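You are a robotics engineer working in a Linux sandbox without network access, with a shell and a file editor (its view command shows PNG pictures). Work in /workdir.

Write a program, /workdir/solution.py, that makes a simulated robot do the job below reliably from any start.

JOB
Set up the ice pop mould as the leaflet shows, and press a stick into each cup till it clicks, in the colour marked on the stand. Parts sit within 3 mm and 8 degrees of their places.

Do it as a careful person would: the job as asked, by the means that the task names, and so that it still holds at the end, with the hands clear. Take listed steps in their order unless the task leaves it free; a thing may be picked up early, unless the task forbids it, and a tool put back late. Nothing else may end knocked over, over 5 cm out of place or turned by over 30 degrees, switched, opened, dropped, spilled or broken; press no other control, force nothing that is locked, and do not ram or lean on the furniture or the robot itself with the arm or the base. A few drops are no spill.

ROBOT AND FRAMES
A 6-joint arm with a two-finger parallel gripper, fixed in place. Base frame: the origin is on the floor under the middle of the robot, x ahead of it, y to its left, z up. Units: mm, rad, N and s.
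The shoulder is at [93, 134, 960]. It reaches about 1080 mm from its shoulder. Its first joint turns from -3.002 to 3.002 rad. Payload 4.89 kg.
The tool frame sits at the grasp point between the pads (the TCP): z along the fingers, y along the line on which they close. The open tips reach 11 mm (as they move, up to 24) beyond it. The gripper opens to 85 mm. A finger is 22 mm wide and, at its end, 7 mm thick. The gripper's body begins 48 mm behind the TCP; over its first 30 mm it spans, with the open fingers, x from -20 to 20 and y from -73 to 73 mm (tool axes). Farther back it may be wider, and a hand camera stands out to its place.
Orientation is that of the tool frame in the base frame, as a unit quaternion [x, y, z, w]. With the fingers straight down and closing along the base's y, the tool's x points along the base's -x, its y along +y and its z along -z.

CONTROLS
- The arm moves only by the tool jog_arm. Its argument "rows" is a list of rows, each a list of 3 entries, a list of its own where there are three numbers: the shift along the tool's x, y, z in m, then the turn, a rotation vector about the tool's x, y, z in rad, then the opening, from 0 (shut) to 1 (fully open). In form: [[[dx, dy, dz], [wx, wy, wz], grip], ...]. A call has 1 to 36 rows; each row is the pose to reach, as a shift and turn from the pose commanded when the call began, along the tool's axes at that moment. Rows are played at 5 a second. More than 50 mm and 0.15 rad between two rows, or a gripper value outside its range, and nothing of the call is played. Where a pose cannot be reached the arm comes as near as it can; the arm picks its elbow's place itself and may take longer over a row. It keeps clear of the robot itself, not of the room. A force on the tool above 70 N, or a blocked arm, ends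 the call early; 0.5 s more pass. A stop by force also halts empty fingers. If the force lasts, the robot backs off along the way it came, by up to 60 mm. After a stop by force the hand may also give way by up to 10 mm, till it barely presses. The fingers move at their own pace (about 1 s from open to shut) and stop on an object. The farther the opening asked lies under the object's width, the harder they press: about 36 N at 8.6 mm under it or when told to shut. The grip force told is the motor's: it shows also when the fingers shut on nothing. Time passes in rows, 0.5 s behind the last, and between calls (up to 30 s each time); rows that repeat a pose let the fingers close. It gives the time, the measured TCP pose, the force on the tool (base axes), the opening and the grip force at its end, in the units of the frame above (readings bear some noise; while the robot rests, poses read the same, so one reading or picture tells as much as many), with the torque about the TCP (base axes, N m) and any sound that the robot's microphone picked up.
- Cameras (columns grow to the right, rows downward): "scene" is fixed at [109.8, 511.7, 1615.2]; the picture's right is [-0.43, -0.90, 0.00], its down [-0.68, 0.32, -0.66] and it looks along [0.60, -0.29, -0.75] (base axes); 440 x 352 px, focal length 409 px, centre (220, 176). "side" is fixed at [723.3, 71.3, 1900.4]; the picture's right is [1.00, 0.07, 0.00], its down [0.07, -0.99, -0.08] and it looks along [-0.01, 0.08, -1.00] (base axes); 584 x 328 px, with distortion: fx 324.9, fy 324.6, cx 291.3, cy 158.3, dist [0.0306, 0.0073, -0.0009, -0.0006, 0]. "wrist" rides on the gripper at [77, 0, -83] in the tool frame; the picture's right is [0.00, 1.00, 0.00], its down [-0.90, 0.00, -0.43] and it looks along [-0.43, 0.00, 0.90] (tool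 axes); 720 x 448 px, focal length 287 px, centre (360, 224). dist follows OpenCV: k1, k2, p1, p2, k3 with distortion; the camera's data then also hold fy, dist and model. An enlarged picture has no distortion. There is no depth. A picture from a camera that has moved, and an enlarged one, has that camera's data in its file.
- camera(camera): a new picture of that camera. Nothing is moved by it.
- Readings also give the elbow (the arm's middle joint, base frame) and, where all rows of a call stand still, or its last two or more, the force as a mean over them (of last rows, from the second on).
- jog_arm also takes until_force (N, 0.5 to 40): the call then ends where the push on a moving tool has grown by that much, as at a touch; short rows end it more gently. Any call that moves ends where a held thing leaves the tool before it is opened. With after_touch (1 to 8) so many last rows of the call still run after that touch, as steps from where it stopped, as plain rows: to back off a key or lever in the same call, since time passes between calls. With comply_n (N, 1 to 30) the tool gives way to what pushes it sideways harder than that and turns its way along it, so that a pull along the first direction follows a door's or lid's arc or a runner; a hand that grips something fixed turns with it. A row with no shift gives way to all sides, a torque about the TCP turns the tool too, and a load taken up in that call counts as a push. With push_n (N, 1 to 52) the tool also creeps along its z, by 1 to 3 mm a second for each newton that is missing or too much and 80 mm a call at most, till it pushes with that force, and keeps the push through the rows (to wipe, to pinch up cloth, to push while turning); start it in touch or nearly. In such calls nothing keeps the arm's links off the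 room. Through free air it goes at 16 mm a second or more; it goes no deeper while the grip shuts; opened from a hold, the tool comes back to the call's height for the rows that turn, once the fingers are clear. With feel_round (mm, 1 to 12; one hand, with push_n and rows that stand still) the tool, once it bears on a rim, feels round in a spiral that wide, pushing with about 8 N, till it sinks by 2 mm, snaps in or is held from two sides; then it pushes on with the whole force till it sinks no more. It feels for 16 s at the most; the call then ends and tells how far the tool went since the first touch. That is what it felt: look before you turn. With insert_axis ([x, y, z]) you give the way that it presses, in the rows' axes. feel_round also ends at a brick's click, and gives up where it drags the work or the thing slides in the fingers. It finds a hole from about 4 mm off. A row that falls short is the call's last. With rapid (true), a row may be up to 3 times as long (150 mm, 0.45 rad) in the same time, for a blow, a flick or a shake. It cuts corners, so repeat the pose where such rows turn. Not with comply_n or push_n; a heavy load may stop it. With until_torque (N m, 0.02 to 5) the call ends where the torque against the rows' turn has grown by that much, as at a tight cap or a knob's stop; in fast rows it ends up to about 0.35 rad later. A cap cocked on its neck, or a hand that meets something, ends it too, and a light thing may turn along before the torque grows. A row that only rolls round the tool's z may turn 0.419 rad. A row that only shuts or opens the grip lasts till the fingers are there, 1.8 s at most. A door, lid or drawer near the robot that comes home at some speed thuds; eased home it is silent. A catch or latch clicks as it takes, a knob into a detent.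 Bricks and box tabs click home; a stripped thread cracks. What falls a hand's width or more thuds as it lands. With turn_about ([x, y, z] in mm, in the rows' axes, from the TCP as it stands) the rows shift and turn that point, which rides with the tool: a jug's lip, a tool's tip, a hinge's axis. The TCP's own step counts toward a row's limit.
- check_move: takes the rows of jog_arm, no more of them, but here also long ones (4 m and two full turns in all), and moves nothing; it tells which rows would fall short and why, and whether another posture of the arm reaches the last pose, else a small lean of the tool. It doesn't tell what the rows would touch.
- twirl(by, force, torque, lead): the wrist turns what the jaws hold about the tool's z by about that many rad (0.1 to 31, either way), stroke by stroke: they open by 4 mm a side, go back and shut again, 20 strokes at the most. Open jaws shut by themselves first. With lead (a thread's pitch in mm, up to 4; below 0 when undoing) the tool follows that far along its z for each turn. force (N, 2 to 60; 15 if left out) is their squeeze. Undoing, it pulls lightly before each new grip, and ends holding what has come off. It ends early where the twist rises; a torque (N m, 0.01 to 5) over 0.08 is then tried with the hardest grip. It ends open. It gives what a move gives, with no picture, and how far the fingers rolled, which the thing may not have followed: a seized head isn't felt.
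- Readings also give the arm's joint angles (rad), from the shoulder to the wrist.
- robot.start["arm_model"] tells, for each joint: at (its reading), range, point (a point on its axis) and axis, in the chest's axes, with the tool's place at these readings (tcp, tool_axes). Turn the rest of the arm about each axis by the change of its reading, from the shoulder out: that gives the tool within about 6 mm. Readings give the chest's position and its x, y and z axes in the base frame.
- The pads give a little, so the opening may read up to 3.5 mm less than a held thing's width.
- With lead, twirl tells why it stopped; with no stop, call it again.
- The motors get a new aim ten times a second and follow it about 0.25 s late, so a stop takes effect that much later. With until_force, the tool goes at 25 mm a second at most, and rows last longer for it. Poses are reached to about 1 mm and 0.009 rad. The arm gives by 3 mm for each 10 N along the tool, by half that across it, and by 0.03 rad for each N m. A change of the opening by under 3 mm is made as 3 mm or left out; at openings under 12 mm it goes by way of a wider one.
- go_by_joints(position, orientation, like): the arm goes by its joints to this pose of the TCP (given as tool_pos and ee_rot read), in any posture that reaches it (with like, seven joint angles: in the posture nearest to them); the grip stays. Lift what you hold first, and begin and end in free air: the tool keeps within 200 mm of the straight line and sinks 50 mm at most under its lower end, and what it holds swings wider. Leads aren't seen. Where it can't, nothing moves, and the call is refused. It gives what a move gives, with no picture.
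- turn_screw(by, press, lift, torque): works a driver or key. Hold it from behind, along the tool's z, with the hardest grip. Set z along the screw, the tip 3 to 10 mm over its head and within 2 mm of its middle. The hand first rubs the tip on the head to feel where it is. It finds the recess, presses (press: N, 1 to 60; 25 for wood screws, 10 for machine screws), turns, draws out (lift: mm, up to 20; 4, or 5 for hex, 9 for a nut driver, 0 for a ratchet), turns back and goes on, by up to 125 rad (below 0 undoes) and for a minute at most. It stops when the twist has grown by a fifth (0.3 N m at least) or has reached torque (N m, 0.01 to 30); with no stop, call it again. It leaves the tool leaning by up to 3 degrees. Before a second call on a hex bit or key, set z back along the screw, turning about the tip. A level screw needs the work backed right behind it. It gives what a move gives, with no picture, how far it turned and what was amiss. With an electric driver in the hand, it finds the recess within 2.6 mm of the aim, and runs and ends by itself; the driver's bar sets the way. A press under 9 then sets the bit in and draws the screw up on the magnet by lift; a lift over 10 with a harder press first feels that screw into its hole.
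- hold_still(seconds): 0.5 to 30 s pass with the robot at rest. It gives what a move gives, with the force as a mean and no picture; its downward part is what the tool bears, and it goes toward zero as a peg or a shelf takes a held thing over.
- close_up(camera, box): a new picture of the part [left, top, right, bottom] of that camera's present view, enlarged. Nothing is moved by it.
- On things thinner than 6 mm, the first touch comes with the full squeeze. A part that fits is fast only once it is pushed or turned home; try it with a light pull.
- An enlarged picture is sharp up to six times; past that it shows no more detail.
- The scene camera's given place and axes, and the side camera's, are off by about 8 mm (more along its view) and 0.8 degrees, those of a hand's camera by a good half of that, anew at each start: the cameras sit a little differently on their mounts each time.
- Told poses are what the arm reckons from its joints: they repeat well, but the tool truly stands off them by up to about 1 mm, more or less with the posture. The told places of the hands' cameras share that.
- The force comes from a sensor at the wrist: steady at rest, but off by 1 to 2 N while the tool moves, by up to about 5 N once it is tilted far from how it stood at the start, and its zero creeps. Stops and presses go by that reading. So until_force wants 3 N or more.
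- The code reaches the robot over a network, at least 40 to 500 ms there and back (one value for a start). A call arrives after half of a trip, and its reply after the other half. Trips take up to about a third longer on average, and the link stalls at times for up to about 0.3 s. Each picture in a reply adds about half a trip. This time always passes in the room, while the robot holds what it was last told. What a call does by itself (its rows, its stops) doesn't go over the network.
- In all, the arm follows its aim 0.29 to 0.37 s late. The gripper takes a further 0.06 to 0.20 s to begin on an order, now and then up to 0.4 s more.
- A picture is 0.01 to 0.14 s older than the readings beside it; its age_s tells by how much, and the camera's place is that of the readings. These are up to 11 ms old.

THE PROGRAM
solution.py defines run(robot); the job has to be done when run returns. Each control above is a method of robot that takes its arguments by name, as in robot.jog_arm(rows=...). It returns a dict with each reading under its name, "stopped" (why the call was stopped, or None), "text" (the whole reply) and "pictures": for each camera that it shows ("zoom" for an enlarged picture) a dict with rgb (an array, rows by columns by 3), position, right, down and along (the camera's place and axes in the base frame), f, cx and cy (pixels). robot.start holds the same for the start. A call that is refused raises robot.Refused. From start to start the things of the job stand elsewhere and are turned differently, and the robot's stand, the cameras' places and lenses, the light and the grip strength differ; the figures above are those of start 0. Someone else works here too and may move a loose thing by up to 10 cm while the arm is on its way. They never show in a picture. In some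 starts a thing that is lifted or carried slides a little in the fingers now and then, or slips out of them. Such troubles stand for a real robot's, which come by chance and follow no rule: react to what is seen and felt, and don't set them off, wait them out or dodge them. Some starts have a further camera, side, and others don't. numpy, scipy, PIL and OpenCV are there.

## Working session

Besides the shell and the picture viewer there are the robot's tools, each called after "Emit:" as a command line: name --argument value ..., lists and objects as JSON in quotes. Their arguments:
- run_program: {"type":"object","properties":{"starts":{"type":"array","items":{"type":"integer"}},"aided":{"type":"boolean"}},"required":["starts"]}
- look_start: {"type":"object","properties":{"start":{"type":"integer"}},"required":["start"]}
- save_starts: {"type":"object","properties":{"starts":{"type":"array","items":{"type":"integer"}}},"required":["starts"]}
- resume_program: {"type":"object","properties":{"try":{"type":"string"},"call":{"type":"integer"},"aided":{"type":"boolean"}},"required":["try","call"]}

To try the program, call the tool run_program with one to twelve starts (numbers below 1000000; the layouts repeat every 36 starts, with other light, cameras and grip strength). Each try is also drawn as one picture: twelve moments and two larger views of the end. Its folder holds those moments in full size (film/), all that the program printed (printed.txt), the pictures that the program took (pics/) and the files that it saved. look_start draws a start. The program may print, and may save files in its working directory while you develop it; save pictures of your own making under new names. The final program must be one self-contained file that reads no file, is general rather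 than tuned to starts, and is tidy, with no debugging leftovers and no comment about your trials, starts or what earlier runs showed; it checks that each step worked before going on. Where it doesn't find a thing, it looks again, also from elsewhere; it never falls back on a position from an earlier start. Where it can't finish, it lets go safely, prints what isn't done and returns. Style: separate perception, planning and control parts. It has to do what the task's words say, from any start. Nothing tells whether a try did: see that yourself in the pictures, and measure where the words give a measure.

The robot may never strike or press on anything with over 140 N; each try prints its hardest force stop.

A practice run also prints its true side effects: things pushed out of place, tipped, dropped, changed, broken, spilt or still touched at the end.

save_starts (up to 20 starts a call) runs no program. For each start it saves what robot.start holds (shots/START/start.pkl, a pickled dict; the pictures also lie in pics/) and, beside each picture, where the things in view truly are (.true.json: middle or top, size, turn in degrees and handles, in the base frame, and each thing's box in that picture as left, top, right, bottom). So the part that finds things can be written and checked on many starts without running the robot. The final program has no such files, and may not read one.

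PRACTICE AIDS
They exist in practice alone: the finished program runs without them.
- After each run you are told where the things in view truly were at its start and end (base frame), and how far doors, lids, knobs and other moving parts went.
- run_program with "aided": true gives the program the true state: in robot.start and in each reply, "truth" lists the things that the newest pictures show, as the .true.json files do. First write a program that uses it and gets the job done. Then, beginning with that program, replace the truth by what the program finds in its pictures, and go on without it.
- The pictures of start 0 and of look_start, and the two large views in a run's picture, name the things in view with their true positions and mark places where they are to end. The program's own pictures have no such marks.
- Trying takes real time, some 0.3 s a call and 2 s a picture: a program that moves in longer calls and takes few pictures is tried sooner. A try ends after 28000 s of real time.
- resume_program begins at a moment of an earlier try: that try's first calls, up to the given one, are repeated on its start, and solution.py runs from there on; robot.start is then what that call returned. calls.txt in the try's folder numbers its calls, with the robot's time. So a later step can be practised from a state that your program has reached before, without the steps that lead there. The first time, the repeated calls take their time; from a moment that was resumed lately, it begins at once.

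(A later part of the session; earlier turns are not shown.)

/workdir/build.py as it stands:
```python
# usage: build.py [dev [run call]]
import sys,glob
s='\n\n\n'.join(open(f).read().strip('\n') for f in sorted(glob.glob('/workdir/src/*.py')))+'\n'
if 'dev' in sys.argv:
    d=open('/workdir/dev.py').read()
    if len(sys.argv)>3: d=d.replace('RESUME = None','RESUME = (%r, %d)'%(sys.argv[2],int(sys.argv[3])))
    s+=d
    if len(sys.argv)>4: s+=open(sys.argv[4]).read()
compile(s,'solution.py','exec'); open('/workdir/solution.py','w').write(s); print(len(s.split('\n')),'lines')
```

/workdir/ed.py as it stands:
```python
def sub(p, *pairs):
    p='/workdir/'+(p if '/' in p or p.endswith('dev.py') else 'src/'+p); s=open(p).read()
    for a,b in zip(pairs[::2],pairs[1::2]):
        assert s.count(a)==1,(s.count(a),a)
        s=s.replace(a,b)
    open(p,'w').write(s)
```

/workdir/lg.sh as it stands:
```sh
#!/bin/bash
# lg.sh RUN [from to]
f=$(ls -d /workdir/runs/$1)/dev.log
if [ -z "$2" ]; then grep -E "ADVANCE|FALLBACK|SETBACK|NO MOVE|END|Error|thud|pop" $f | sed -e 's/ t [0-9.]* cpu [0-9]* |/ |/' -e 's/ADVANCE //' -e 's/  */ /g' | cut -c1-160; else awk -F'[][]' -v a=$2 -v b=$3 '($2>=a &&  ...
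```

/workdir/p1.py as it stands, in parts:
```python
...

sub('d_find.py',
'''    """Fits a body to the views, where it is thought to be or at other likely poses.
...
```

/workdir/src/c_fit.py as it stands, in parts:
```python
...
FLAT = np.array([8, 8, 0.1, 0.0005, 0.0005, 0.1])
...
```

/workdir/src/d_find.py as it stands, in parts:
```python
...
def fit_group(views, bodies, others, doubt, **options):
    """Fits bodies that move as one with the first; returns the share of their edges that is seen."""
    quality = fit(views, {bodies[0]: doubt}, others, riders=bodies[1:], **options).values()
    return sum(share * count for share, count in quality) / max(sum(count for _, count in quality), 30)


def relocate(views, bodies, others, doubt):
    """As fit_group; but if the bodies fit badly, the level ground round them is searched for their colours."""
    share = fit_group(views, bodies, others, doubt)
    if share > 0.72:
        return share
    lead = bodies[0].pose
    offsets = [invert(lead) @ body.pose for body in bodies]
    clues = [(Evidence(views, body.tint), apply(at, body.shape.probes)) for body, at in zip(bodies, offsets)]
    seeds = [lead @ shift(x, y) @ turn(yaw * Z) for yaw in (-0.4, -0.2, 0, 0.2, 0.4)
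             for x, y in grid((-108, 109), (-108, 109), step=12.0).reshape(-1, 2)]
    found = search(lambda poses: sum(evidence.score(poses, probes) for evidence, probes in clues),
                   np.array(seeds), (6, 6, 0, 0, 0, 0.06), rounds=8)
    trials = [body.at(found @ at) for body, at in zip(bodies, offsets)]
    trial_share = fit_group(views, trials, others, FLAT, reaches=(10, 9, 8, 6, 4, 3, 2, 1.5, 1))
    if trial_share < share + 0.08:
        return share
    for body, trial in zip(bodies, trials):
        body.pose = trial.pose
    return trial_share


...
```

```bash
cd /workdir && python3 - <<'EOF'
from ed import sub
sub('d_find.py','''    trial_share = fit_group(views, trials, others, FLAT, reaches=(10, 9, 8, 6, 4, 3, 2, 1.5, 1))
    if trial_share < share + 0.08:
        return share
    for body, trial in zip(bodies, trials):
        body.pose = trial.pose
    return trial_share
''','''    if fit_group(views, trials, others, FLAT, reaches=(10, 9, 8, 6, 4, 3, 2, 1.5, 1)) < share + 0.08:
        return share
    for body, trial in zip(bodies, trials):
        body.pose = trial.pose
    return fit_group(views, bodies, others, doubt)
''')
EOF
cat t_loc.py; python3 build.py dev 025_start45 409
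```

```text
exec(open('/workdir/tl.py').read())
for s in range(36):
    S=pickle.load(open(f'shots/{s}/start.pkl','rb')); o,R,z,_,_=lay.frame(lay.things(s)); B=pose([*o,z],axes_from(Z,[*R[0],0]))
    out=[]
    for c in ('scene','side'):
        if c not in S['pictures']: continue
        t=time.time(); v=View(S['pictures'][c],np.eye(4),Lens()); P=locate_board(v)
        out.append((c,None if P is None else ((step_between(B,P)*DEG)[[0,1,2,5]].round(),round(float(board_scorer([v])(P[None])[0]),2)),round(time.time()-t,1)))
    print(s,*out)
2557 lines
```

Emit:
resume_program --try "025_start45" --call 409 --aided true

```text
start 45: the program ran to its end; ended at 1740 s after 172 calls; force stops 0; side effects: none; picture: runs/029_start45/film.png
truly, at the start (base frame, mm): blue rail middle [725.0, 252.0, 766.0], turned -45.0 degrees; blue rail middle [1044.0, -66.0, 766.0], turned -45.0 degrees; mould cup middle [523.0, 183.0, 781.0], turned -130.0 degrees; mould cup middle [592.0, 337.0, 781.0], turned -176.0 degrees; mould cup middle [590.0, 59.0, 781.0], turned -135.0 degrees; mould cup middle [612.0, 181.0, 790.0], turned -69.0 degrees; mould cup middle [474.0, 253.0, 781.0], turned 159.0 degrees; mould cup middle [872.0, 195.0, 781.0], turned -58.0 degrees; red pop stick middle [1058.0, -219.0, 763.0], turned -28.0 degrees; yellow pop stick middle [862.0, -189.0, 762.0], turned 3.0 degrees; green pop stick middle [1056.0, 29.0, 763.0], turned 144.0 degrees; red pop stick middle [979.0, -314.0, 763.0], turned -11.0 degrees; yellow pop stick middle [729.0, -71.0, 763.0], turned -44.0 degrees; green pop stick middle [898.0, -236.0, 763.0], turned 75.0 degrees; mould stand middle [813.0, 21.0, 794.0], turned -45.0 degrees; mould board middle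 [838.0, 46.0, 775.0], turned -45.0 degrees
truly, at the end (base frame, mm): blue rail middle [837.0, 44.0, 828.0], turned -45.0 degrees; blue rail middle [793.0, 0.0, 828.0], turned -45.0 degrees; mould cup middle [753.0, 39.0, 804.0], turned 127.0 degrees; red pop stick middle [753.0, 39.0, 834.0], turned 135.0 degrees; yellow pop stick middle [793.0, -1.0, 834.0], turned -44.0 degrees; green pop stick middle [876.0, 6.0, 834.0], turned 136.0 degrees; red pop stick middle [798.0, 83.0, 834.0], turned 136.0 degrees; yellow pop stick middle [839.0, 44.0, 834.0], turned -45.0 degrees; green pop stick middle [832.0, -40.0, 833.0], turned 136.0 degrees; mould board middle [839.0, 47.0, 775.0], turned -45.0 degrees
The mould is set up.
```

```bash
cd /workdir && ./lg.sh 029_start45; grep -E "35.0\}|SURVEY|mould|jog . \{\} .* op 40" runs/029_start45/dev.log | cut -c1-170; OMP_NUM_THREADS=1 python3 t_loc.py
```

```text
[409] front right stick | stick green [ 56.2 -31.2 104.9] yaw 76.3 tilt 2.0 head 57 -> ToSeat in place cost 0.4+0.8 w 12/26 slant 0 lean 2/0
[421] NO MOVE
[443] NO MOVE
[443] SLIDE [-48. 0. -0.] hold (190, 25.5, 71.0) lean 10 op 54
[473] front left stick | stick red [353.2 7.6 20.4] yaw -163.8 tilt 105.9 head 17 -> ToParking stem cost 3.9+3.3 w 5/24 slant 128 lean 25/20
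[496] front left stick | stick red [-327.9 223.7 18.4] yaw 149.9 tilt 107.3 head -30 -> ToSeat cost 3.2+2.4 w 12/40 slant 60 lean 47/60
[515] front left stick | stick red [-101.3 -33.1 108.9] yaw 0.1 tilt 0.5 head 163 -> ToSeat in place cost 0.3+0.5 w 12/26 slant 0 lean 0/0
[548] SLIDE [47.7 0.6 -0. ] hold (190, 25.5, 71.0) lean 10 op 54
[581] END cpu 81
[421]    mould True [-0.6  0.3  9.2] yaw 0.29
[443]    mould True [-0.2  0.6  9.7] yaw 0.14
[443] SURVEY 10 views; marks ['red', 'yellow', 'green'] seated 13 loose 1 board [-0.1  0.1] yaw -0.0
[447]     jog 3 {} t 1401.1 [188.   25.7  78.8] F [ 1.1 -2.7  0.4] op 40.2 ff 30.2 
[448]     jog 16 {'until_force': 35.0} t 1405.2 [145.4  25.4  79.2] F [15.   0.3  0.3] op 40.2 ff 30.8 
[449]     jog 4 {'until_force': 35.0} t 1406.8 [139.7  25.5  79.2] F [14.1 -0.7 -0.2] op 40.2 ff 31.1 
[473]    mould True [-46.5  -0.1   9.7] yaw 0.25
[473] SURVEY 9 views; marks ['red', 'yellow', 'green'] seated 13 loose 1 board [-47.7  -0.6] yaw 0.1
[497]     jog 3 {} t 1529.2 [-393.   260.5  190.2] F [ 1.8 -0.9 -0.9] op 40.2 ff 0.0 
[506]    mould True [-46.1  -0.3   8.7] yaw 0.33
[527]    mould True [-46.1  -0.4   9.3] yaw 0.20
[548]    mould True [-46.6   0.3   9.5] yaw 0.15
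[548] SURVEY 10 views; marks ['red', 'yellow', 'green'] seated 14 loose 0 board [-47.7  -0.6] yaw 0.2
[552]     jog 3 {} t 1667.0 [140.8  25.4  78.5] F [-1.8 -3.6  0.2] op 40.2 ff 30.7 
[553]     jog 16 {'until_force': 35.0} t 1671.0 [182.4  28.1  78. ] F [-16.3  -1.1   2.1] op 40.2 ff 30.9 
[554]     jog 4 {'until_force': 35.0} t 1672.6 [189.3  27.3  78.2] F [-14.4   3.7   0.7] op 40.2 ff 30.9 
[581]    mould True [0.7 2.2 9.8] yaw 0.11
[581] SURVEY 10 views; marks ['red', 'yellow', 'green'] seated 14 loose 0 board [-0.1  1.5] yaw 0.1
0 ('scene', (array([  9.,  -1., -13.,  -1.]), 0.65), 0.4) ('side', (array([ 7., -4., -7.,  0.]), 0.99), 0.6)
1 ('scene', (array([-19.,  39., -29.,  -0.]), 0.9), 0.3) ('side', (array([  1.,  17., -24.,   0.]), 0.98), 0.4)
2 ('scene', (array([  8., -17.,  -6.,  -0.]), 0.97), 0.5) ('side', (array([ 2., -2.,  2., -1.]), 1.04), 0.6)
3 ('scene', (array([ -4.,   2., -19.,   0.]), 1.04), 0.5) ('side', (array([12., -5., -0., -0.]), 1.03), 0.5)
4 ('scene', (array([-20., -10.,  -5.,   0.]), 0.87), 0.4) ('side', (array([ 1., 13.,  1., -0.]), 0.99), 0.6)
5 ('scene', (array([ 34.,  12., -36.,  -1.]), 0.66), 0.3) ('side', (array([-1.,  8., -1., -0.]), 0.91), 0.5)
6 ('scene', (array([ 4.,  5., 10.,  0.]), 0.97), 0.4) ('side', (array([ 9.,  3., -0.,  0.]), 1.04), 0.6)
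7 ('scene', (array([-4., 13., -9., -1.]), 0.99), 0.5) ('side', (array([  5.,  -6., -13.,  -0.]), 1.0), 0.5)
8 ('scene', (array([  5., -23.,  12.,   0.]), 0.99), 0.5) ('side', (array([  7., -16., -24.,  -0.]), 0.88), 0.3)
9 ('scene', (array([-1., -2.,  3.,  0.]), 1.01), 0.5) ('side', (array([  6.,  13., -41.,   0.]), 0.63), 0.5)
10 ('scene', (array([-2., 10., -6., -0.]), 1.02), 0.5) ('side', (array([ -5.,  12., -19.,  -1.]), 1.03), 0.5)
11 ('scene', (array([-11.,  12., -11.,   0.]), 0.95), 0.5) ('side', (array([ 7.,  8., 11., -0.]), 0.99), 0.5)
12 ('scene', (array([ -6.,  10., -25.,   0.]), 0.88), 0.5) ('side', (array([-3., 11., -4., -0.]), 1.04), 0.5)
13 ('scene', (array([-14., -16., -20.,   0.]), 0.99), 0.6) ('side', (array([  2.,   2., -15.,  -1.]), 0.99), 0.5)
14 ('scene', (array([-9., 24.,  7., -0.]), 0.96), 0.6) ('side', (array([10.,  8., -7., -0.]), 1.01), 0.5)
15 ('scene', (array([-34.,  11., -19.,  -1.]), 0.98), 0.7) ('side', (array([-13.,  17., -13.,  -0.]), 1.03), 0.6)
16 ('scene', (array([ -7.,  19., -10.,   0.]), 0.97), 0.4) ('side', (array([ 3.,  4., -6., -0.]), 0.99), 0.6)
17 ('scene', (array([ -9.,  11., -19.,   1.]), 0.91), 0.5) ('side', (array([-5., 16., -1.,  0.]), 1.04), 0.4)
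18 ('scene', (array([-25.,  28., -28.,  -1.]), 0.9), 0.6) ('side', (array([  5.,   4., -15.,   0.]), 0.97), 0.6)
19 ('scene', (array([ 15., -26.,   1.,   0.]), 0.85), 0.6) ('side', (array([ -3.,   2., -23.,  -1.]), 0.99), 0.4)
20 ('scene', (array([ -7.,   4., -10.,  -0.]), 1.04), 0.6) ('side', (array([  2.,  -1., -22.,  -0.]), 0.97), 0.7)
21 ('scene', (array([ -2., -18.,  -8.,  -1.]), 0.59), 0.4) ('side', (array([ -5.,  -8., -10.,  -1.]), 0.99), 0.4)
22 ('scene', (array([ -8., -13., -17.,   1.]), 0.95), 0.6) ('side', (array([ 0.,  5.,  2., -0.]), 1.04), 0.6)
23 ('scene', (array([-20.,  36.,   2.,  -1.]), 0.92), 0.7) ('side', (array([ 8.,  0., -0., -1.]), 1.02), 0.6)
24 ('scene', (array([-13.,  -1.,   1.,   0.]), 0.99), 0.5) ('side', (array([ 15.,  -6., -27.,  -0.]), 0.92), 0.4)
25 ('scene', (array([ 10.,  -6., -12.,  -0.]), 0.99), 0.5) ('side', (array([-3., -6., -3., -1.]), 0.91), 0.5)
26 ('scene', (array([-23.,  -7.,  -6.,  -0.]), 0.98), 0.5) ('side', (array([ -2.,  -3., -16.,  -0.]), 0.95), 0.4)
27 ('scene', (array([-14., -21., -24.,   0.]), 0.75), 0.4) ('side', (array([  9.,  15., -15.,  -0.]), 0.9), 0.4)
28 ('scene', (array([ -3.,  19., -14.,   1.]), 0.99), 0.4) ('side', (array([  4.,   9., -26.,   0.]), 0.83), 0.5)
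29 ('scene', (array([-4., 11.,  6., -1.]), 1.02), 0.4) ('side', (array([  8.,   7., -34.,  -0.]), 0.98), 0.5)
30 ('scene', (array([ 4., 15., -6.,  0.]), 0.98), 0.5) ('side', (array([  6.,   9., -15.,   0.]), 0.95), 0.5)
31 ('scene', (array([ 3., -8.,  2.,  0.]), 0.93), 0.5) ('side', (array([ 4., -2., -6.,  0.]), 0.86), 0.4)
32 ('scene', (array([  7.,   2., -17.,  -1.]), 1.01), 0.5) ('side', (array([ -1.,   3., -30.,   0.]), 0.99), 0.5)
33 ('scene', (array([-14.,  16.,  -2.,  -0.]), 0.96), 0.4) ('side', (array([ 3.,  7., -6.,  1.]), 1.02), 0.6)
34 ('scene', (array([ -1.,  20., -24.,   1.]), 0.85), 0.5) ('side', (array([-10.,  18., -14.,  -1.]), 0.94), 0.5)
35 ('scene', (array([ 12.,   4., -30.,  -0.]), 0.95), 0.6) ('side', (array([-6., -7., -5.,  0.]), 1.04), 0.5)
```

View /workdir/runs/029_start45/film.png

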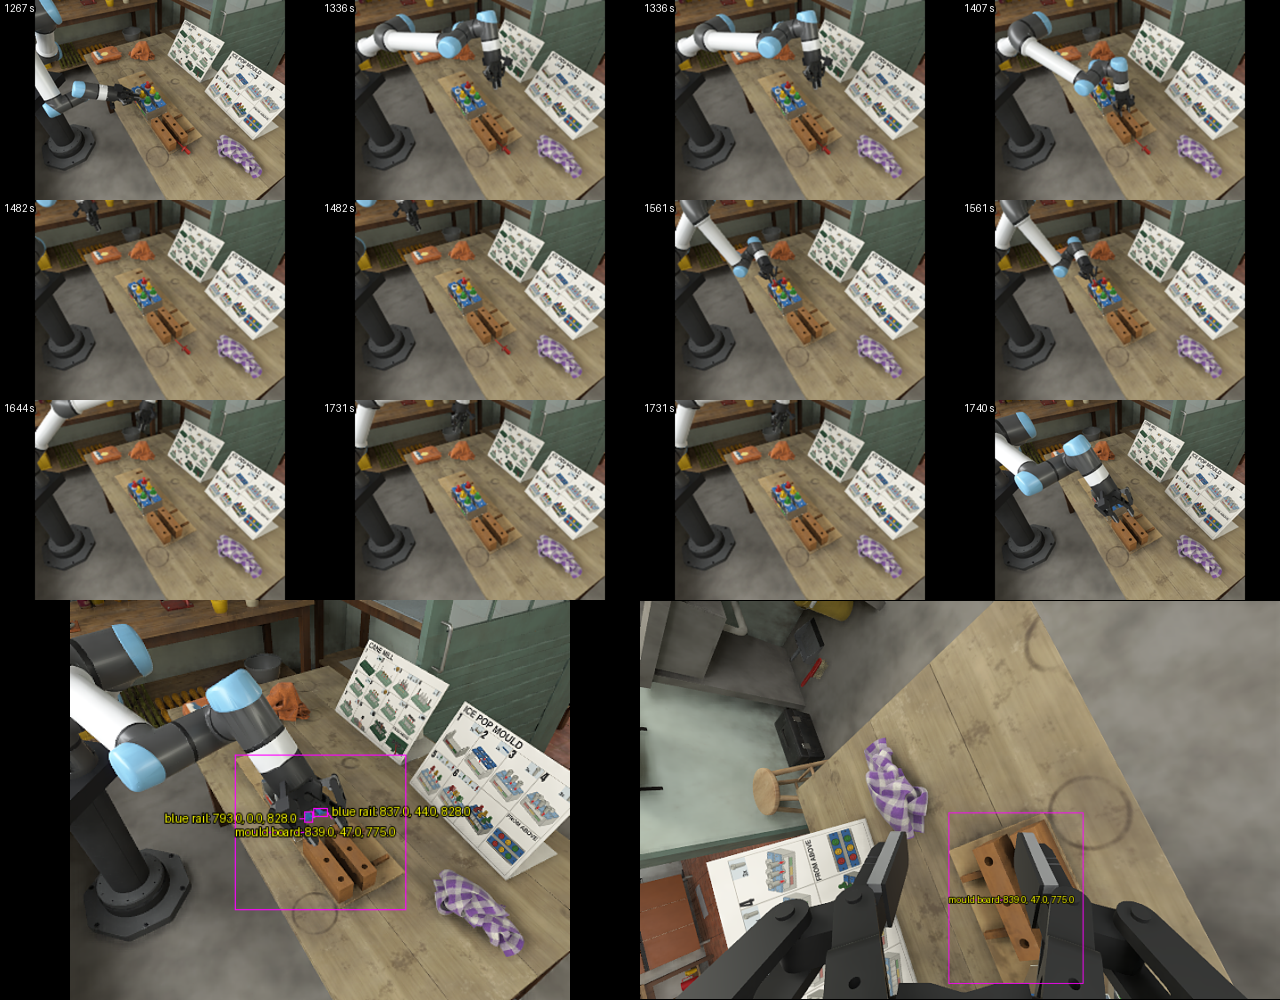

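```bash
cd /workdir && ls && cat build.py && wc -l src/*.py && awk 'length>120 {print FILENAME": "FNR": "length}' src/*.py
```

```text
bod2.py
build.py
dev.py
dims.py
e1.py
e2.py
e3.py
e4.py
ed.py
kin.py
lay.py
lg.sh
mont.py
p1.py
p2.py
p3.py
pics
rl.py
runs
shots
solution.py
src
src_bak1
src_bak2
src_bak3
src_old1
start0
t1.py
t10.py
t11.py
t12.py
t13.py
t14.py
t15.py
t16.py
t17.py
t18.py
t19.py
t2.py
t20.py
t21.py
t22.py
t23.py
t24.py
t25.py
t26.py
t27.py
t28.py
t29.py
t3.py
t30.py
t31.py
t32.py
t4.py
t5.py
t6.py
t7.py
t8.py
t_cal.py
t_dbg.py
t_dense.py
t_find.py
t_fing.py
t_grip.py
t_hand.py
t_loc.py
t_plan.py
t_reach.py
t_route.py
t_y.py
tl.py
v
x1.py
x_rail.py
xl.py
xlib.py
# usage: build.py [dev [run call]]
import sys,glob
s='\n\n\n'.join(open(f).read().strip('\n') for f in sorted(glob.glob('/workdir/src/*.py')))+'\n'
if 'dev' in sys.argv:
    d=open('/workdir/dev.py').read()
    if len(sys.argv)>3: d=d.replace('RESUME = None','RESUME = (%r, %d)'%(sys.argv[2],int(sys.argv[3])))
    s+=d
    if len(sys.argv)>4: s+=open(sys.argv[4]).read()
compile(s,'solution.py','exec'); open('/workdir/solution.py','w').write(s); print(len(s.split('\n')),'lines')
   114 src/a_geometry.py
   216 src/b_shapes.py
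   279 src/c_fit.py
   289 src/d_find.py
   110 src/e_scene.py
   265 src/f_space.py
   603 src/g_plan.py
   106 src/h_arm.py
    93 src/i_survey.py
   250 src/j_hand.py
   111 src/k_job.py
  2436 total
src/b_shapes.py: 96: 123
src/d_find.py: 137: 124
src/d_find.py: 138: 123
```

```bash
cd /workdir && cat dev.py && cat lg.sh && cat ed.py
```

```text
# ---------------------------------------------------------------- development wrapper
import pickle, traceback, time as _time
MAXCALLS, MAXSETBACKS, _SB = 900, 8, [0]
_LOG = open('dev.log', 'w'); _REC = []; _N = [0]
DEG = np.array([1, 1, 1, 57.3, 57.3, 57.3])
np.set_printoptions(precision=1, suppress=True, linewidth=200)
def LOG(*a):
    print('[%d]' % _N[0], *[round(float(x), 2) if isinstance(x, (float, np.floating)) else x for x in a], file=_LOG, flush=True)
def show(b): return '%s %s %s yaw %.1f tilt %.1f head %.0f'%(b.kind,b.tint,b.pose[:3,3].round(1),np.degrees(yaw_of(b.pose)),np.degrees(tilt_of(b.pose)),np.degrees(np.arctan2(b.pose[1,2],b.pose[0,2])))
def _bodies(bs): return [(b.kind, b.tint, b.pose.copy()) for b in bs if b.kind != 'clutter']
def dump_state(job):
    sc = job.scene
    return dict(frame=job.space.frame, mount=job.arm.lens.mount, gain=job.arm.lens.gain, aim=job.arm.aim, error=job.arm.error,
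                asked=job.arm.asked_opening, board=sc.board.pose, stand=sc.stand.pose, front=sc.front, marks=list(sc.marks), clicked=[s.clicked for s in sc.seats],
                loose=_bodies(sc.loose), seats=[_bodies([s.part])[0] if s.part else None for s in sc.seats],
                clutter=np.packbits(sc.clutter[0].shape.solids[0].distances < 0) if sc.clutter else None,
                held=sc.loose.index(job.hand.held) if job.hand and job.hand.held in sc.loose else None, grip=job.hand.grip if job.hand else None)
def load_state(job, d):
    job.space.frame = d['frame']; a = job.arm; a.lens.mount, a.lens.gain, a.aim, a.error, a.asked_opening = d['mount'], d['gain'], d['aim'], d['error'], d['asked']
    mk = lambda k, t, P: Body(k, dict(SHAPES, stand=STAND)[k], P, t)
    sc = job.scene = Scene([s for st in job.steps for s in st], Body('board', BOARD, d['board'], 'wood'), mk('stand', 'white', d['stand']), [mk(*b) for b in d['loose']], d['front'])
    sc.marks = d['marks']
    for s, b in zip(sc.seats, d['seats']): s.part = b and mk(*b)
    if d['clutter'] is not None:
        g = grid(*AREA, (5, 340), step=Heap.STEP); f = np.unpackbits(d['clutter'])[:g[..., 0].size].reshape(g.shape[:-1]) > 0
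        sc.clutter = [Body('clutter', Shape(plain=[Heap(g, f)]), np.eye(4))]
    job.hand = Hand(a, sc); job.planner = Planner(job.space, sc, job.steps); job.surveys = 1
    for s, c in zip(sc.seats, d.get('clicked', [])): s.clicked = c
    if d['held'] is not None: job.hand.held, job.hand.grip = sc.loose[d['held']], d['grip']
class Recorder:
    def __init__(self, robot):
        self._r = robot; self.start = robot.start; self.Refused = robot.Refused; self.job = None
    def __getattr__(self, name):
        def call(**kw):
            _N[0] += 1
            if len(_REC) > MAXCALLS or _SB[0] > MAXSETBACKS: raise KeyboardInterrupt('development limit')
            state = dump_state(self.job) if name == 'camera' and self.job and self.job.scene else None
            r = getattr(self._r, name)(**kw)
            opts = {k: v for k, v in kw.items() if k != 'rows'}
            if name == 'jog_arm':
                extra = [l for l in r['text'].split('\n') if l.split(':')[0] not in ('time', 'tool_pos', 'ee_rot', 'ft_force', 'mean force', 'torque', 'opening', 'finger_force', 'joint angles', 'elbow', 'chest position', 'chest axes', 'truth') and not l.startswith('joints allow')]
                if opts or extra or not np.any(kw['rows'][-1][0]) or np.abs(kw['rows'][-1][0]).max() < 1e-6:
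                    F = invert(self.job.space.frame)
                    LOG('    jog', len(kw['rows']), opts, 't', r['time'], apply(F, r['tool_pos']), 'F', F[:3, :3] @ r['ft_force'], 'op', r['opening'], 'ff', r['finger_force'], ' / '.join(e.replace('the force on the tool changed by as much as was asked', 'force').split('; the commanded')[0] for e in extra)[:200])
            rec = {k: v for k, v in r.items() if k != 'pictures'}
            rec['pictures'] = {k: dict(p, rgb=cv2.imencode('.png', p['rgb'])[1]) for k, p in r.get('pictures', {}).items()}
            _REC.append(dict(n=_N[0], name=name, kw=kw, reply=rec, state=state, frame=self.job.space.frame))
            return r
        return call
_STATES = {}
def _wrap(owner, name, before=None, after=None):
    f = owner[name] if isinstance(owner, dict) else getattr(owner, name)
    def g(*a, **k):
        c = before(*a, **k) if before else None
        r = f(*a, **k)
        if after: after(r, c, *a, **k)
        return r
    if isinstance(owner, dict): owner[name] = g
    else: setattr(owner, name, g)
_Q = [None, None]; _INSURVEY = [False]
def _setq(i):
    def f(r, *a, **k): _Q[i] = r
    return f
def _best(r, *a, **k): _Q[0] = r if _Q[0] is None or r[0] > _Q[0][0] else _Q[0]
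_wrap(globals(), 'refine', after=_best); _wrap(globals(), 'shown_share', after=_setq(1))
def _conf(r, c, views, body, *a, **k):
    if not _INSURVEY[0] or not r: LOG('   confirm', r, show(body), 'moved', step_between(c, body.pose) * DEG, 'edges %.2f/%d' % _Q[0], 'share %.2f/%.2f' % _Q[1])
_wrap(globals(), 'confirm', before=lambda v, b, *a, **k: (_Q.__setitem__(0, None), b.pose.copy())[1], after=_conf)
_wrap(Scene, 'follow_mould', after=lambda r, c, s, *v: LOG('   follow', s.stand.pose[:3, 3]))
_wrap(Scene, 'refit_mould', before=lambda s, v, *a: s.stand.pose.copy(), after=lambda r, c, s, v, *a: LOG('   mould', r, s.stand.pose[:3, 3], 'yaw %.2f' % np.degrees(yaw_of(s.stand.pose))))
def _upd(r, c, s, v):
    _INSURVEY[0] = False
    LOG('SURVEY', len(v), 'views; marks', s.marks, 'seated', len(s.seated), 'loose', len(s.loose), 'board', s.board.pose[:2, 3], 'yaw %.1f' % np.degrees(yaw_of(s.board.pose)))
    for b in s.loose: LOG('     ', show(b))
_wrap(Scene, 'update', before=lambda s, v: _INSURVEY.__setitem__(0, True), after=_upd)
_lean = lambda T: np.degrees(np.arccos(np.clip(-T[2, 2], -1, 1)))
def _adv(job, seat, m):
    _STATES[_N[0]] = dump_state(job); grip = invert(m.grasp.tool) @ m.part.pose; f = m.grasp.hold.flats
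    LOG('ADVANCE', seat.name, 't', job.arm.reply['time'], 'cpu %.0f' % _time.process_time(), '|', show(m.part), '->', type(m.goal).__name__ + ' loosely' * m.goal.loosely + ' in place' * m.goal.in_place,
        'stem' * (f is STEM_FLATS) + 'disc' * bool(m.grasp.hold.width == DISC_TOP), 'cost %.1f+%.1f w %.0f/%.0f slant %.0f lean %.0f/%.0f' % (m.grasp.cost, m.placing.cost, m.grasp.hold.width, m.grasp.opening, np.degrees(slant_of(grip)), _lean(m.grasp.tool), _lean(m.placing.tool)))
_wrap(Job, 'advance', before=_adv)
def _sl(job, s):
    _STATES[_N[0]] = dump_state(job); LOG('ADVANCE SLIDE', s.way, 'hold', s.grasp.hold.point, 'lean %.0f' % _lean(s.grasp.tool), 'op', s.grasp.opening)
_wrap(Job, 'slide', before=_sl)
_oldwork = Job.work
def _work(self):
    try: _oldwork(self)
    except Exception: LOG(traceback.format_exc()); raise
Job.work = _work
_wrap(Planner, 'next_move', after=lambda r, c, *a: r is None and LOG('NO MOVE'))
_wrap(Scene, 'put_in', after=lambda r, c, s, p, seat: LOG('  SEATED', seat.name))
_wrap(Hand, '_hover', after=lambda r, c, h, g: LOG('   hover:', '' if r.goal is g else 'FALLBACK ' + type(r.goal).__name__, 'tool', r.tool[:3, 3], 'part', r.part[:3, 3], 'lean %.0f' % _lean(r.tool), 'grip', h.grip[:3, 3], 'slant %.1f' % np.degrees(slant_of(h.grip)), 'off', step_between(h.arm.pose, shift(z=r.goal.lift) @ r.tool) * DEG))
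_wrap(Surveyor, '_reframe', after=lambda r, c, s, P, *a, **k: LOG('reframe', step_between(np.eye(4), P) * DEG))
_oldinit = Setback.__init__
def _sb(self, *a): _oldinit(self, *a); LOG('SETBACK', *a); _SB[0] += 0 if isinstance(self, SecondThought) else 1
Setback.__init__ = _sb
RESUME = None
def run(robot):
    rec = Recorder(robot)
    if RESUME:
        old = pickle.load(open('/workdir/runs/%s/rec.pkl' % RESUME[0], 'rb'))
        rec.start = dict(old['start'], **robot.start); rec.start['arm_model'] = old['start']['arm_model']; _N[0] = RESUME[1]
    job = rec.job = Job(rec)
    if RESUME: load_state(job, old['states'][RESUME[1]])
    try: experiment(job, rec) if 'experiment' in globals() else job.run()
    except BaseException:
        LOG(traceback.format_exc()); print(traceback.format_exc()[-300:])
    finally:
        pickle.dump(dict(rec=_REC, states=_STATES, start=dict(rec.start), final=dump_state(job) if job.scene else None), open('rec.pkl', 'wb'))
        LOG('END cpu %.0f' % _time.process_time())
#!/bin/bash
# lg.sh RUN [from to]
f=$(ls -d /workdir/runs/$1)/dev.log
if [ -z "$2" ]; then grep -E "ADVANCE|FALLBACK|SETBACK|NO MOVE|END|Error|thud|pop" $f | sed -e 's/ t [0-9.]* cpu [0-9]* |/ |/' -e 's/ADVANCE //' -e 's/  */ /g' | cut -c1-160; else awk -F'[][]' -v a=$2 -v b=$3 '($2>=a && $2<=b)' $f | grep -v "^\[[0-9]*\]       [a-z]" | sed -e 's/ t [0-9.]* / /' -e 's/  */ /g' -e "s/'until_force'://" | cut -c1-170; fi
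def sub(p, *pairs):
    p='/workdir/'+(p if '/' in p or p.endswith('dev.py') else 'src/'+p); s=open(p).read()
    for a,b in zip(pairs[::2],pairs[1::2]):
        assert s.count(a)==1,(s.count(a),a)
        s=s.replace(a,b)
    open(p,'w').write(s)
```

```bash
cd /workdir && cat src/a_geometry.py src/b_shapes.py
```

```text
"""Sets up the ice pop mould: two rails, six cups and six sticks, in the leaflet's order.

The file has these parts: geometry, the shapes of the things, perception, planning and control.
Lengths are in mm, angles in rad. Poses are 4 x 4 matrices. Most of the work is done in the
board's frame: x along the board, y away from the labelled side, z up from the table top.
"""
import contextlib
import dataclasses
import functools
import itertools

import cv2
import numpy as np
from scipy import ndimage
from scipy.spatial import ConvexHull
from scipy.spatial.transform import Rotation

# ======================================================================================
# Geometry
# ======================================================================================

X, Y, Z = np.eye(3)
rad = np.radians


def unit(v):
    v = np.asarray(v, float)
    return v / np.maximum(np.linalg.norm(v, axis=-1, keepdims=True), 1e-12)


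def pose(position=(0, 0, 0), axes=None):
    result = np.eye(4)
    result[:3, 3] = position
    if axes is not None:
        result[:3, :3] = axes
    return result


def shift(x=0.0, y=0.0, z=0.0):
    return pose((x, y, z))


def turn(vector):
    return pose(axes=Rotation.from_rotvec(vector).as_matrix())


def nudge(step):
    """The pose made of a shift (first three numbers) and a rotation vector (last three)."""
    return pose(step[:3], Rotation.from_rotvec(step[3:6]).as_matrix())


def step_between(a, b):
    """The shift and rotation vector, in the axes of a, that lead from pose a to pose b."""
    relative = invert(a) @ b
    return np.r_[relative[:3, 3], Rotation.from_matrix(relative[:3, :3]).as_rotvec()]


def invert(T):
    return pose(-T[:3, :3].T @ T[:3, 3], T[:3, :3].T)


def apply(T, points):
    """Points moved by a pose, or by each pose of a stack."""
    points = np.asarray(points, float)
    if T.ndim == 2:
        return points @ T[:3, :3].T + T[:3, 3]
    return points @ np.swapaxes(T[:, :3, :3], 1, 2) + T[:, None, :3, 3]


def axes_from(z, x_hint):
    """Axes with the given z, and with x as near to the hint as can be."""
    z = unit(z)
    y = np.cross(z, x_hint)
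    if np.linalg.norm(y) < 1e-6:
        y = np.cross(z, np.roll(x_hint, 1))
    y = unit(y)
    return np.column_stack([np.cross(y, z), y, z])


def heading(angle):
    return np.array([np.cos(angle), np.sin(angle), 0.0])


def yaw_of(T):
    return np.arctan2(T[1, 0], T[0, 0])


def tilt_of(T):
    return np.arccos(np.clip(T[2, 2], -1, 1))


def wrap(angle, period=2 * np.pi):
    return (angle + period / 2) % period - period / 2


def distance(a, b):
    return float(np.linalg.norm(a[:3, 3] - b[:3, 3]))


def alike(a, b, length, angle):
    """Whether two poses differ by less than about this length and angle."""
    return distance(a, b) < length and np.abs(a - b)[:3, :3].max() < angle


def circle(radius, z=0.0, centre=(0, 0), count=24):
    angles = np.arange(count) * 2 * np.pi / count
    return np.column_stack([centre[0] + radius * np.cos(angles),
                            centre[1] + radius * np.sin(angles), np.full(count, float(z))])


def line(a, b, count):
    return np.linspace(np.asarray(a, float), np.asarray(b, float), count)


# ======================================================================================
# Shapes of the things
# ======================================================================================

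BEVELS = unit([d for d in itertools.product((-1, 0, 1), repeat=3) if any(d)])
EDGE_SPACING = 2.5


class Solid:
    """A convex piece, kept as the planes that bound it."""

    def __init__(self, points):
        points = np.asarray(points, float)
        self.hull = ConvexHull(points)
        self.points = points[self.hull.vertices]
        normals = np.vstack([self.hull.equations[:, :3], BEVELS])
        self.normals = unit(np.unique(normals.round(3) + 0.0, axis=0))
        self.offsets = (self.points @ self.normals.T).max(0)
        self.low, self.high = self.points.min(0), self.points.max(0)

    def gap(self, points):
        """About how far each point lies outside the piece; below zero inside it."""
        return (points @ self.normals.T - self.offsets).max(-1)

    def entry(self, eye, points, grow=0.0):
        """Where the ray from the eye (0) to each point (1) enters the piece; inf if it misses."""
        rays = points - eye
        to_middle = (self.low + self.high) / 2 - eye
        radius = np.linalg.norm(self.high - self.low) / 2 + 2 * abs(grow)
        near = np.linalg.norm(np.cross(unit(rays), to_middle), axis=1) < radius
        result = np.full(len(points), np.inf)
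        if near.any():
            slope = rays[near] @ self.normals.T + 1e-9
            crossing = (self.offsets + grow - self.normals @ eye) / slope
            enter = np.where(slope < 0, crossing, -np.inf).max(1)
            leave = np.where(slope > 0, crossing, np.inf).min(1)
            result[near] = np.where((enter < leave) & (leave > 0), enter, np.inf)
        return result

    def edges(self):
        """Rows of point, tangent and the normals of the two faces that meet there."""
        rows, hull = [], self.hull
        for i, neighbours in enumerate(hull.neighbors):
            for j in neighbours[neighbours > i]:
                first, second = hull.equations[i, :3], hull.equations[j, :3]
                if first @ second < 0.9999:
                    a, b = hull.points[np.intersect1d(hull.simplices[i], hull.simplices[j])]
                    count = int(np.clip(np.linalg.norm(b - a) / EDGE_SPACING, 1, 40))
                    rows += [(a + (b - a) * (k + 0.5) / count, unit(b - a), first, second)
                             for k in range(count)]
        return np.array(rows)


def box(xs, ys, zs):
    return Solid(list(itertools.product(xs, ys, zs)))


def lathe(profile, centre=(0, 0), count=24):
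    """A round piece from pairs of radius and height."""
    return Solid(np.vstack([circle(r, z, centre, count) for r, z in profile]))


def loft(levels):
    """A piece of oblong section, from half length, half width and height at each level."""
    return Solid([(sx * x, sy * y, z) for x, y, z in levels for sx in (-1, 1) for sy in (-1, 1)])


def mouth(radius, z, centre=(0, 0), up=1):
    """The edge rows of a round hole in a face that looks up (or down)."""
    count = int(np.clip(2 * np.pi * radius / EDGE_SPACING, 16, 36))
    outward = circle(1, count=count)
    return np.stack([circle(radius, z, centre, count), np.cross(Z, outward),
                     np.tile(up * Z, (count, 1)), -outward], 1)


class Shape:
    """A thing's convex pieces, and the edges and coloured probe points by which it is found."""

    def __init__(self, solids=(), mouths=(), plain=(), probes=()):
        self.solids = list(solids) + list(plain)
        self.probes = np.vstack(probes) if len(probes) else None
        groups = [solid.edges() for solid in solids] + list(mouths)
        self.edges = np.concatenate(groups) if groups else np.zeros((0, 4, 3))
        self.is_mouth = np.arange(len(self.edges)) >= len(self.edges) - sum(map(len, mouths))
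        self.corners = np.vstack([solid.points for solid in self.solids])


BOARD_TOP = 9.0
BOARD_X, BOARD_Y = (-340, 340), (-67.5, 137.5)
RACK_TOP = 71.0
RACK_X, RACK_ROWS, RACK_HALF_WIDTH = (150, 330), (-43.5, 25.5), 20
RACK_HOLES = [(x, y) for y in RACK_ROWS for x in (175, 240, 305)]
RAIL_RESTS = [(-225, 101.5), (225, 101.5)]
REST_TOP = 21.0
RACK = [box(RACK_X, (y - RACK_HALF_WIDTH, y + RACK_HALF_WIDTH), (BOARD_TOP, RACK_TOP)) for y in RACK_ROWS]
RESTS = [box((x + dx - 6, x + dx + 6), (y - 26, y + 26), (BOARD_TOP, REST_TOP)) for x, y in RAIL_RESTS for dx in (-55, 55)]
FIXTURES = Shape(plain=RACK + RESTS)
BOARD = Shape(
    RACK, [mouth(7.2, RACK_TOP, hole) for hole in RACK_HOLES], [box(BOARD_X, BOARD_Y, (0, BOARD_TOP))] + RESTS,
    [line((155, y + dy, RACK_TOP), (325, y + dy, RACK_TOP), 5) for y in RACK_ROWS for dy in (-15, 15)])

WALL_TOP, PEG_TOP = 74.0, 91.0
PEG_X, ROW_Y = 100.0, 32.0
CUP_XS = (-56.0, 0.0, 56.0)
STAND = Shape(
    [box((s * 92, s * 108), (-64, 64), (0, WALL_TOP)) for s in (-1, 1)]
    + [box((-92, 92), (-64, 64), (0, 6)), box((-92, 92), (-64, -61), (6, 38))]
    + [lathe([(3.0, WALL_TOP), (3.0, PEG_TOP - 1.5), (1.5, PEG_TOP)], (sx * PEG_X, sy * ROW_Y), 12)
       for sx in (-1, 1) for sy in (-1, 1)],
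    probes=[line((x, -61, WALL_TOP), (x, 61, WALL_TOP), 6) for x in (-105, -95, 95, 105)]
    + [line((-80, y, 6), (80, y, 6), 4) for y in (0, 61)])
LABEL = Shape(plain=[box((-86, 86), (-66, -62), (19, 39))])
LABEL_HEIGHT = 29.0

RAIL_HALF = np.array([110.0, 22.0, 5.0])
RAIL = Shape(
    [box(*np.outer(RAIL_HALF, (-1, 1)))],
    [mouth(radius, up * RAIL_HALF[2], (x, 0), up) for up in (1, -1)
     for radius, xs in ((16.0, CUP_XS), (3.4, (-PEG_X, PEG_X))) for x in xs],
    probes=[line((-107, y, 3), (107, y, 3), 9) for y in (-19, 19)] + [line((-84, 0, 3), (84, 0, 3), 4)])

CUP_HEIGHT, COLLAR_FOOT, COLLAR_RADIUS, CUP_BORE = 82.0, 70.0, 19.7, 13.45
CUP = Shape(
    [lathe([(12.0, 0), (13.2, 1.5), (15.5, COLLAR_FOOT)]),
     lathe([(COLLAR_RADIUS, COLLAR_FOOT), (COLLAR_RADIUS, CUP_HEIGHT)])],
    [mouth(CUP_BORE, CUP_HEIGHT)],
    probes=[circle(r, z, count=n) for r, z, n in ((11, 3, 6), (12, 25, 5), (13, 50, 5), (18, 72, 8), (18, 80, 8))])

# A stick's origin lies in the middle of its disc's underside; z points to the handle's end.
STICK_TIP, PLUG_FOOT, DISC_TOP, HANDLE_TOP, DISC_RADIUS = -61.2, -5.2, 4.1, 38.0, 19.5
HANDLE_HALF, STEM_HALF = np.array([11.0, 6.0]), np.array([4.9, 1.5])
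STICK = Shape(
    [lathe([(DISC_RADIUS - 0.7, 0), (DISC_RADIUS, 0.7), (DISC_RADIUS, DISC_TOP - 1), (DISC_RADIUS - 1, DISC_TOP)]),
     lathe([(10.6, PLUG_FOOT), (13.0, PLUG_FOOT + 2), (13.0, 0)]),
     loft([(2.1, STEM_HALF[1], STICK_TIP), (*STEM_HALF, STICK_TIP + 5.4), (*STEM_HALF, PLUG_FOOT)]),
     Solid([(sx * (x - cut_x), sy * (HANDLE_HALF[1] - cut_y), z)
            for x, z in ((9.2, DISC_TOP), (11.1, 31), (9.3, 35.4), (5.5, HANDLE_TOP))
            for cut_x, cut_y in ((0, 1), (1, 0)) for sx in (-1, 1) for sy in (-1, 1)])],
    probes=[line((0, 0, -57), (0, 0, -10), 10), circle(17.5, 2, count=12), circle(9, -3, count=4)]
    + [line((x, y, 10), (x, y, 33), 4) for x in (-8.5, 8.5) for y in (-4, 4)])


@dataclasses.dataclass(eq=False)
class Body:
    """A thing on the table."""
    kind: str
    shape: Shape
    pose: np.ndarray
    tint: str = None
    parkings: int = 0       # how often it was moved only to be taken again

    def at(self, new_pose):
        return Body(self.kind, self.shape, new_pose, self.tint)

    @property
    def middle(self):
        return apply(self.pose, (self.shape.corners.min(0) + self.shape.corners.max(0)) / 2)

    def entry(self, eye, points, grow=0.0):
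        inverse = invert(self.pose)
        eye, points = apply(inverse, eye), apply(inverse, points)
        return np.min([solid.entry(eye, points, grow) for solid in self.shape.solids], axis=0)

    def gap(self, points):
        local = apply(invert(self.pose), points)
        return np.min([solid.gap(local) for solid in self.shape.solids], axis=0)


def is_lying(body):
    return rad(45) < tilt_of(body.pose) < rad(135)


def beads(a, b, radius):
    """Balls (rows of x, y, z and radius) that fill a rod."""
    count = int(np.linalg.norm(np.subtract(b, a)) / (0.9 * radius)) + 2
    return np.column_stack([line(a, b, count), np.full(count, radius)])


LOAD_BALLS = dict(
    rail=np.vstack([beads((-104, y, 0), (104, y, 0), 8.0)[::2] for y in (-16, 0, 16)]),
    cup=np.vstack([beads((0, 0, 13), (0, 0, 45), 16.0), beads((0, 0, 60), (0, 0, 70), 21.0)]),
    stick=np.vstack([beads((0, 0, -57), (0, 0, -6), 5.0), beads((0, 0, 4), (0, 0, 28), 12.0),
                     np.column_stack([circle(15.5, 2, count=14), np.full(14, 5.0)])]))

FULL_OPENING = 85.0
CAMERA_IN_TOOL = pose((77.0, 0.0, -82.2), axes_from((-0.4302, 0, 0.9027), Y))


def finger_tip(opening):
    """How far the tips reach beyond the TCP at an opening; the linkage swings them forward."""
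    return np.sqrt(57.5 ** 2 - (opening / 2 - 5.6) ** 2) - 33.0


@functools.lru_cache(maxsize=None)
def hand_balls(opening):
    """The gripper and its camera as balls in the tool frame: the finger pads, and all the rest."""
    face, tip = opening / 2, finger_tip(opening)
    inner = np.array([face + 7.6, tip - 44.0])
    outer = inner + (18.0, -6.5)
    swing = 0.8 * (1 - opening / FULL_OPENING) - 0.117
    crank = np.array([30.6 + 31.7 * np.cos(swing), -83.5 + 31.7 * np.sin(swing)])
    pads = [beads((x, face + 3.7, tip - 3.7), (x, face + 3.7, tip - 35), 3.7)[::2] for x in (-7.3, 0, 7.3)]
    pads += [beads((-9.5, face + y, tip - 1.5), (9.5, face + y, tip - 1.5), 1.5)[::5] for y in (1.5, 5.5)]
    links = [((face + 8, tip - 11), (face + 9.5, tip - 33), 5.0, (-3, 3)),
             (inner + (4, 6), outer, 6.0, (-8, 0, 8)),
             (inner, (13.2, -77.5), 7.5, (-13, 0, 13)),
             (outer, crank, 6.0, (-8, 0, 8)),
             (crank, (30.6, -83.5), 9.0, (-4, 4))]
    rest = [beads((x, *a), (x, *b), radius) for a, b, radius, xs in links for x in xs]
    pads, rest = (np.vstack([np.vstack(group) * (1, side, 1, 1) for side in (1, -1)]) for group in (pads, rest))
    body = [beads((0, 0, -100), (0, 0, -150), 42.0), beads((0, -18, -88), (0, 18, -88), 29.0),
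            beads((84, -5, -96), (84, 5, -96), 21.0), beads((40, 0, -122), (80, 0, -105), 12.0)]
    body += [beads((-42, y, -108), (-42, y, -82), 17.0) for y in (-8, 8)]
    return pads, np.vstack([rest] + body)
```

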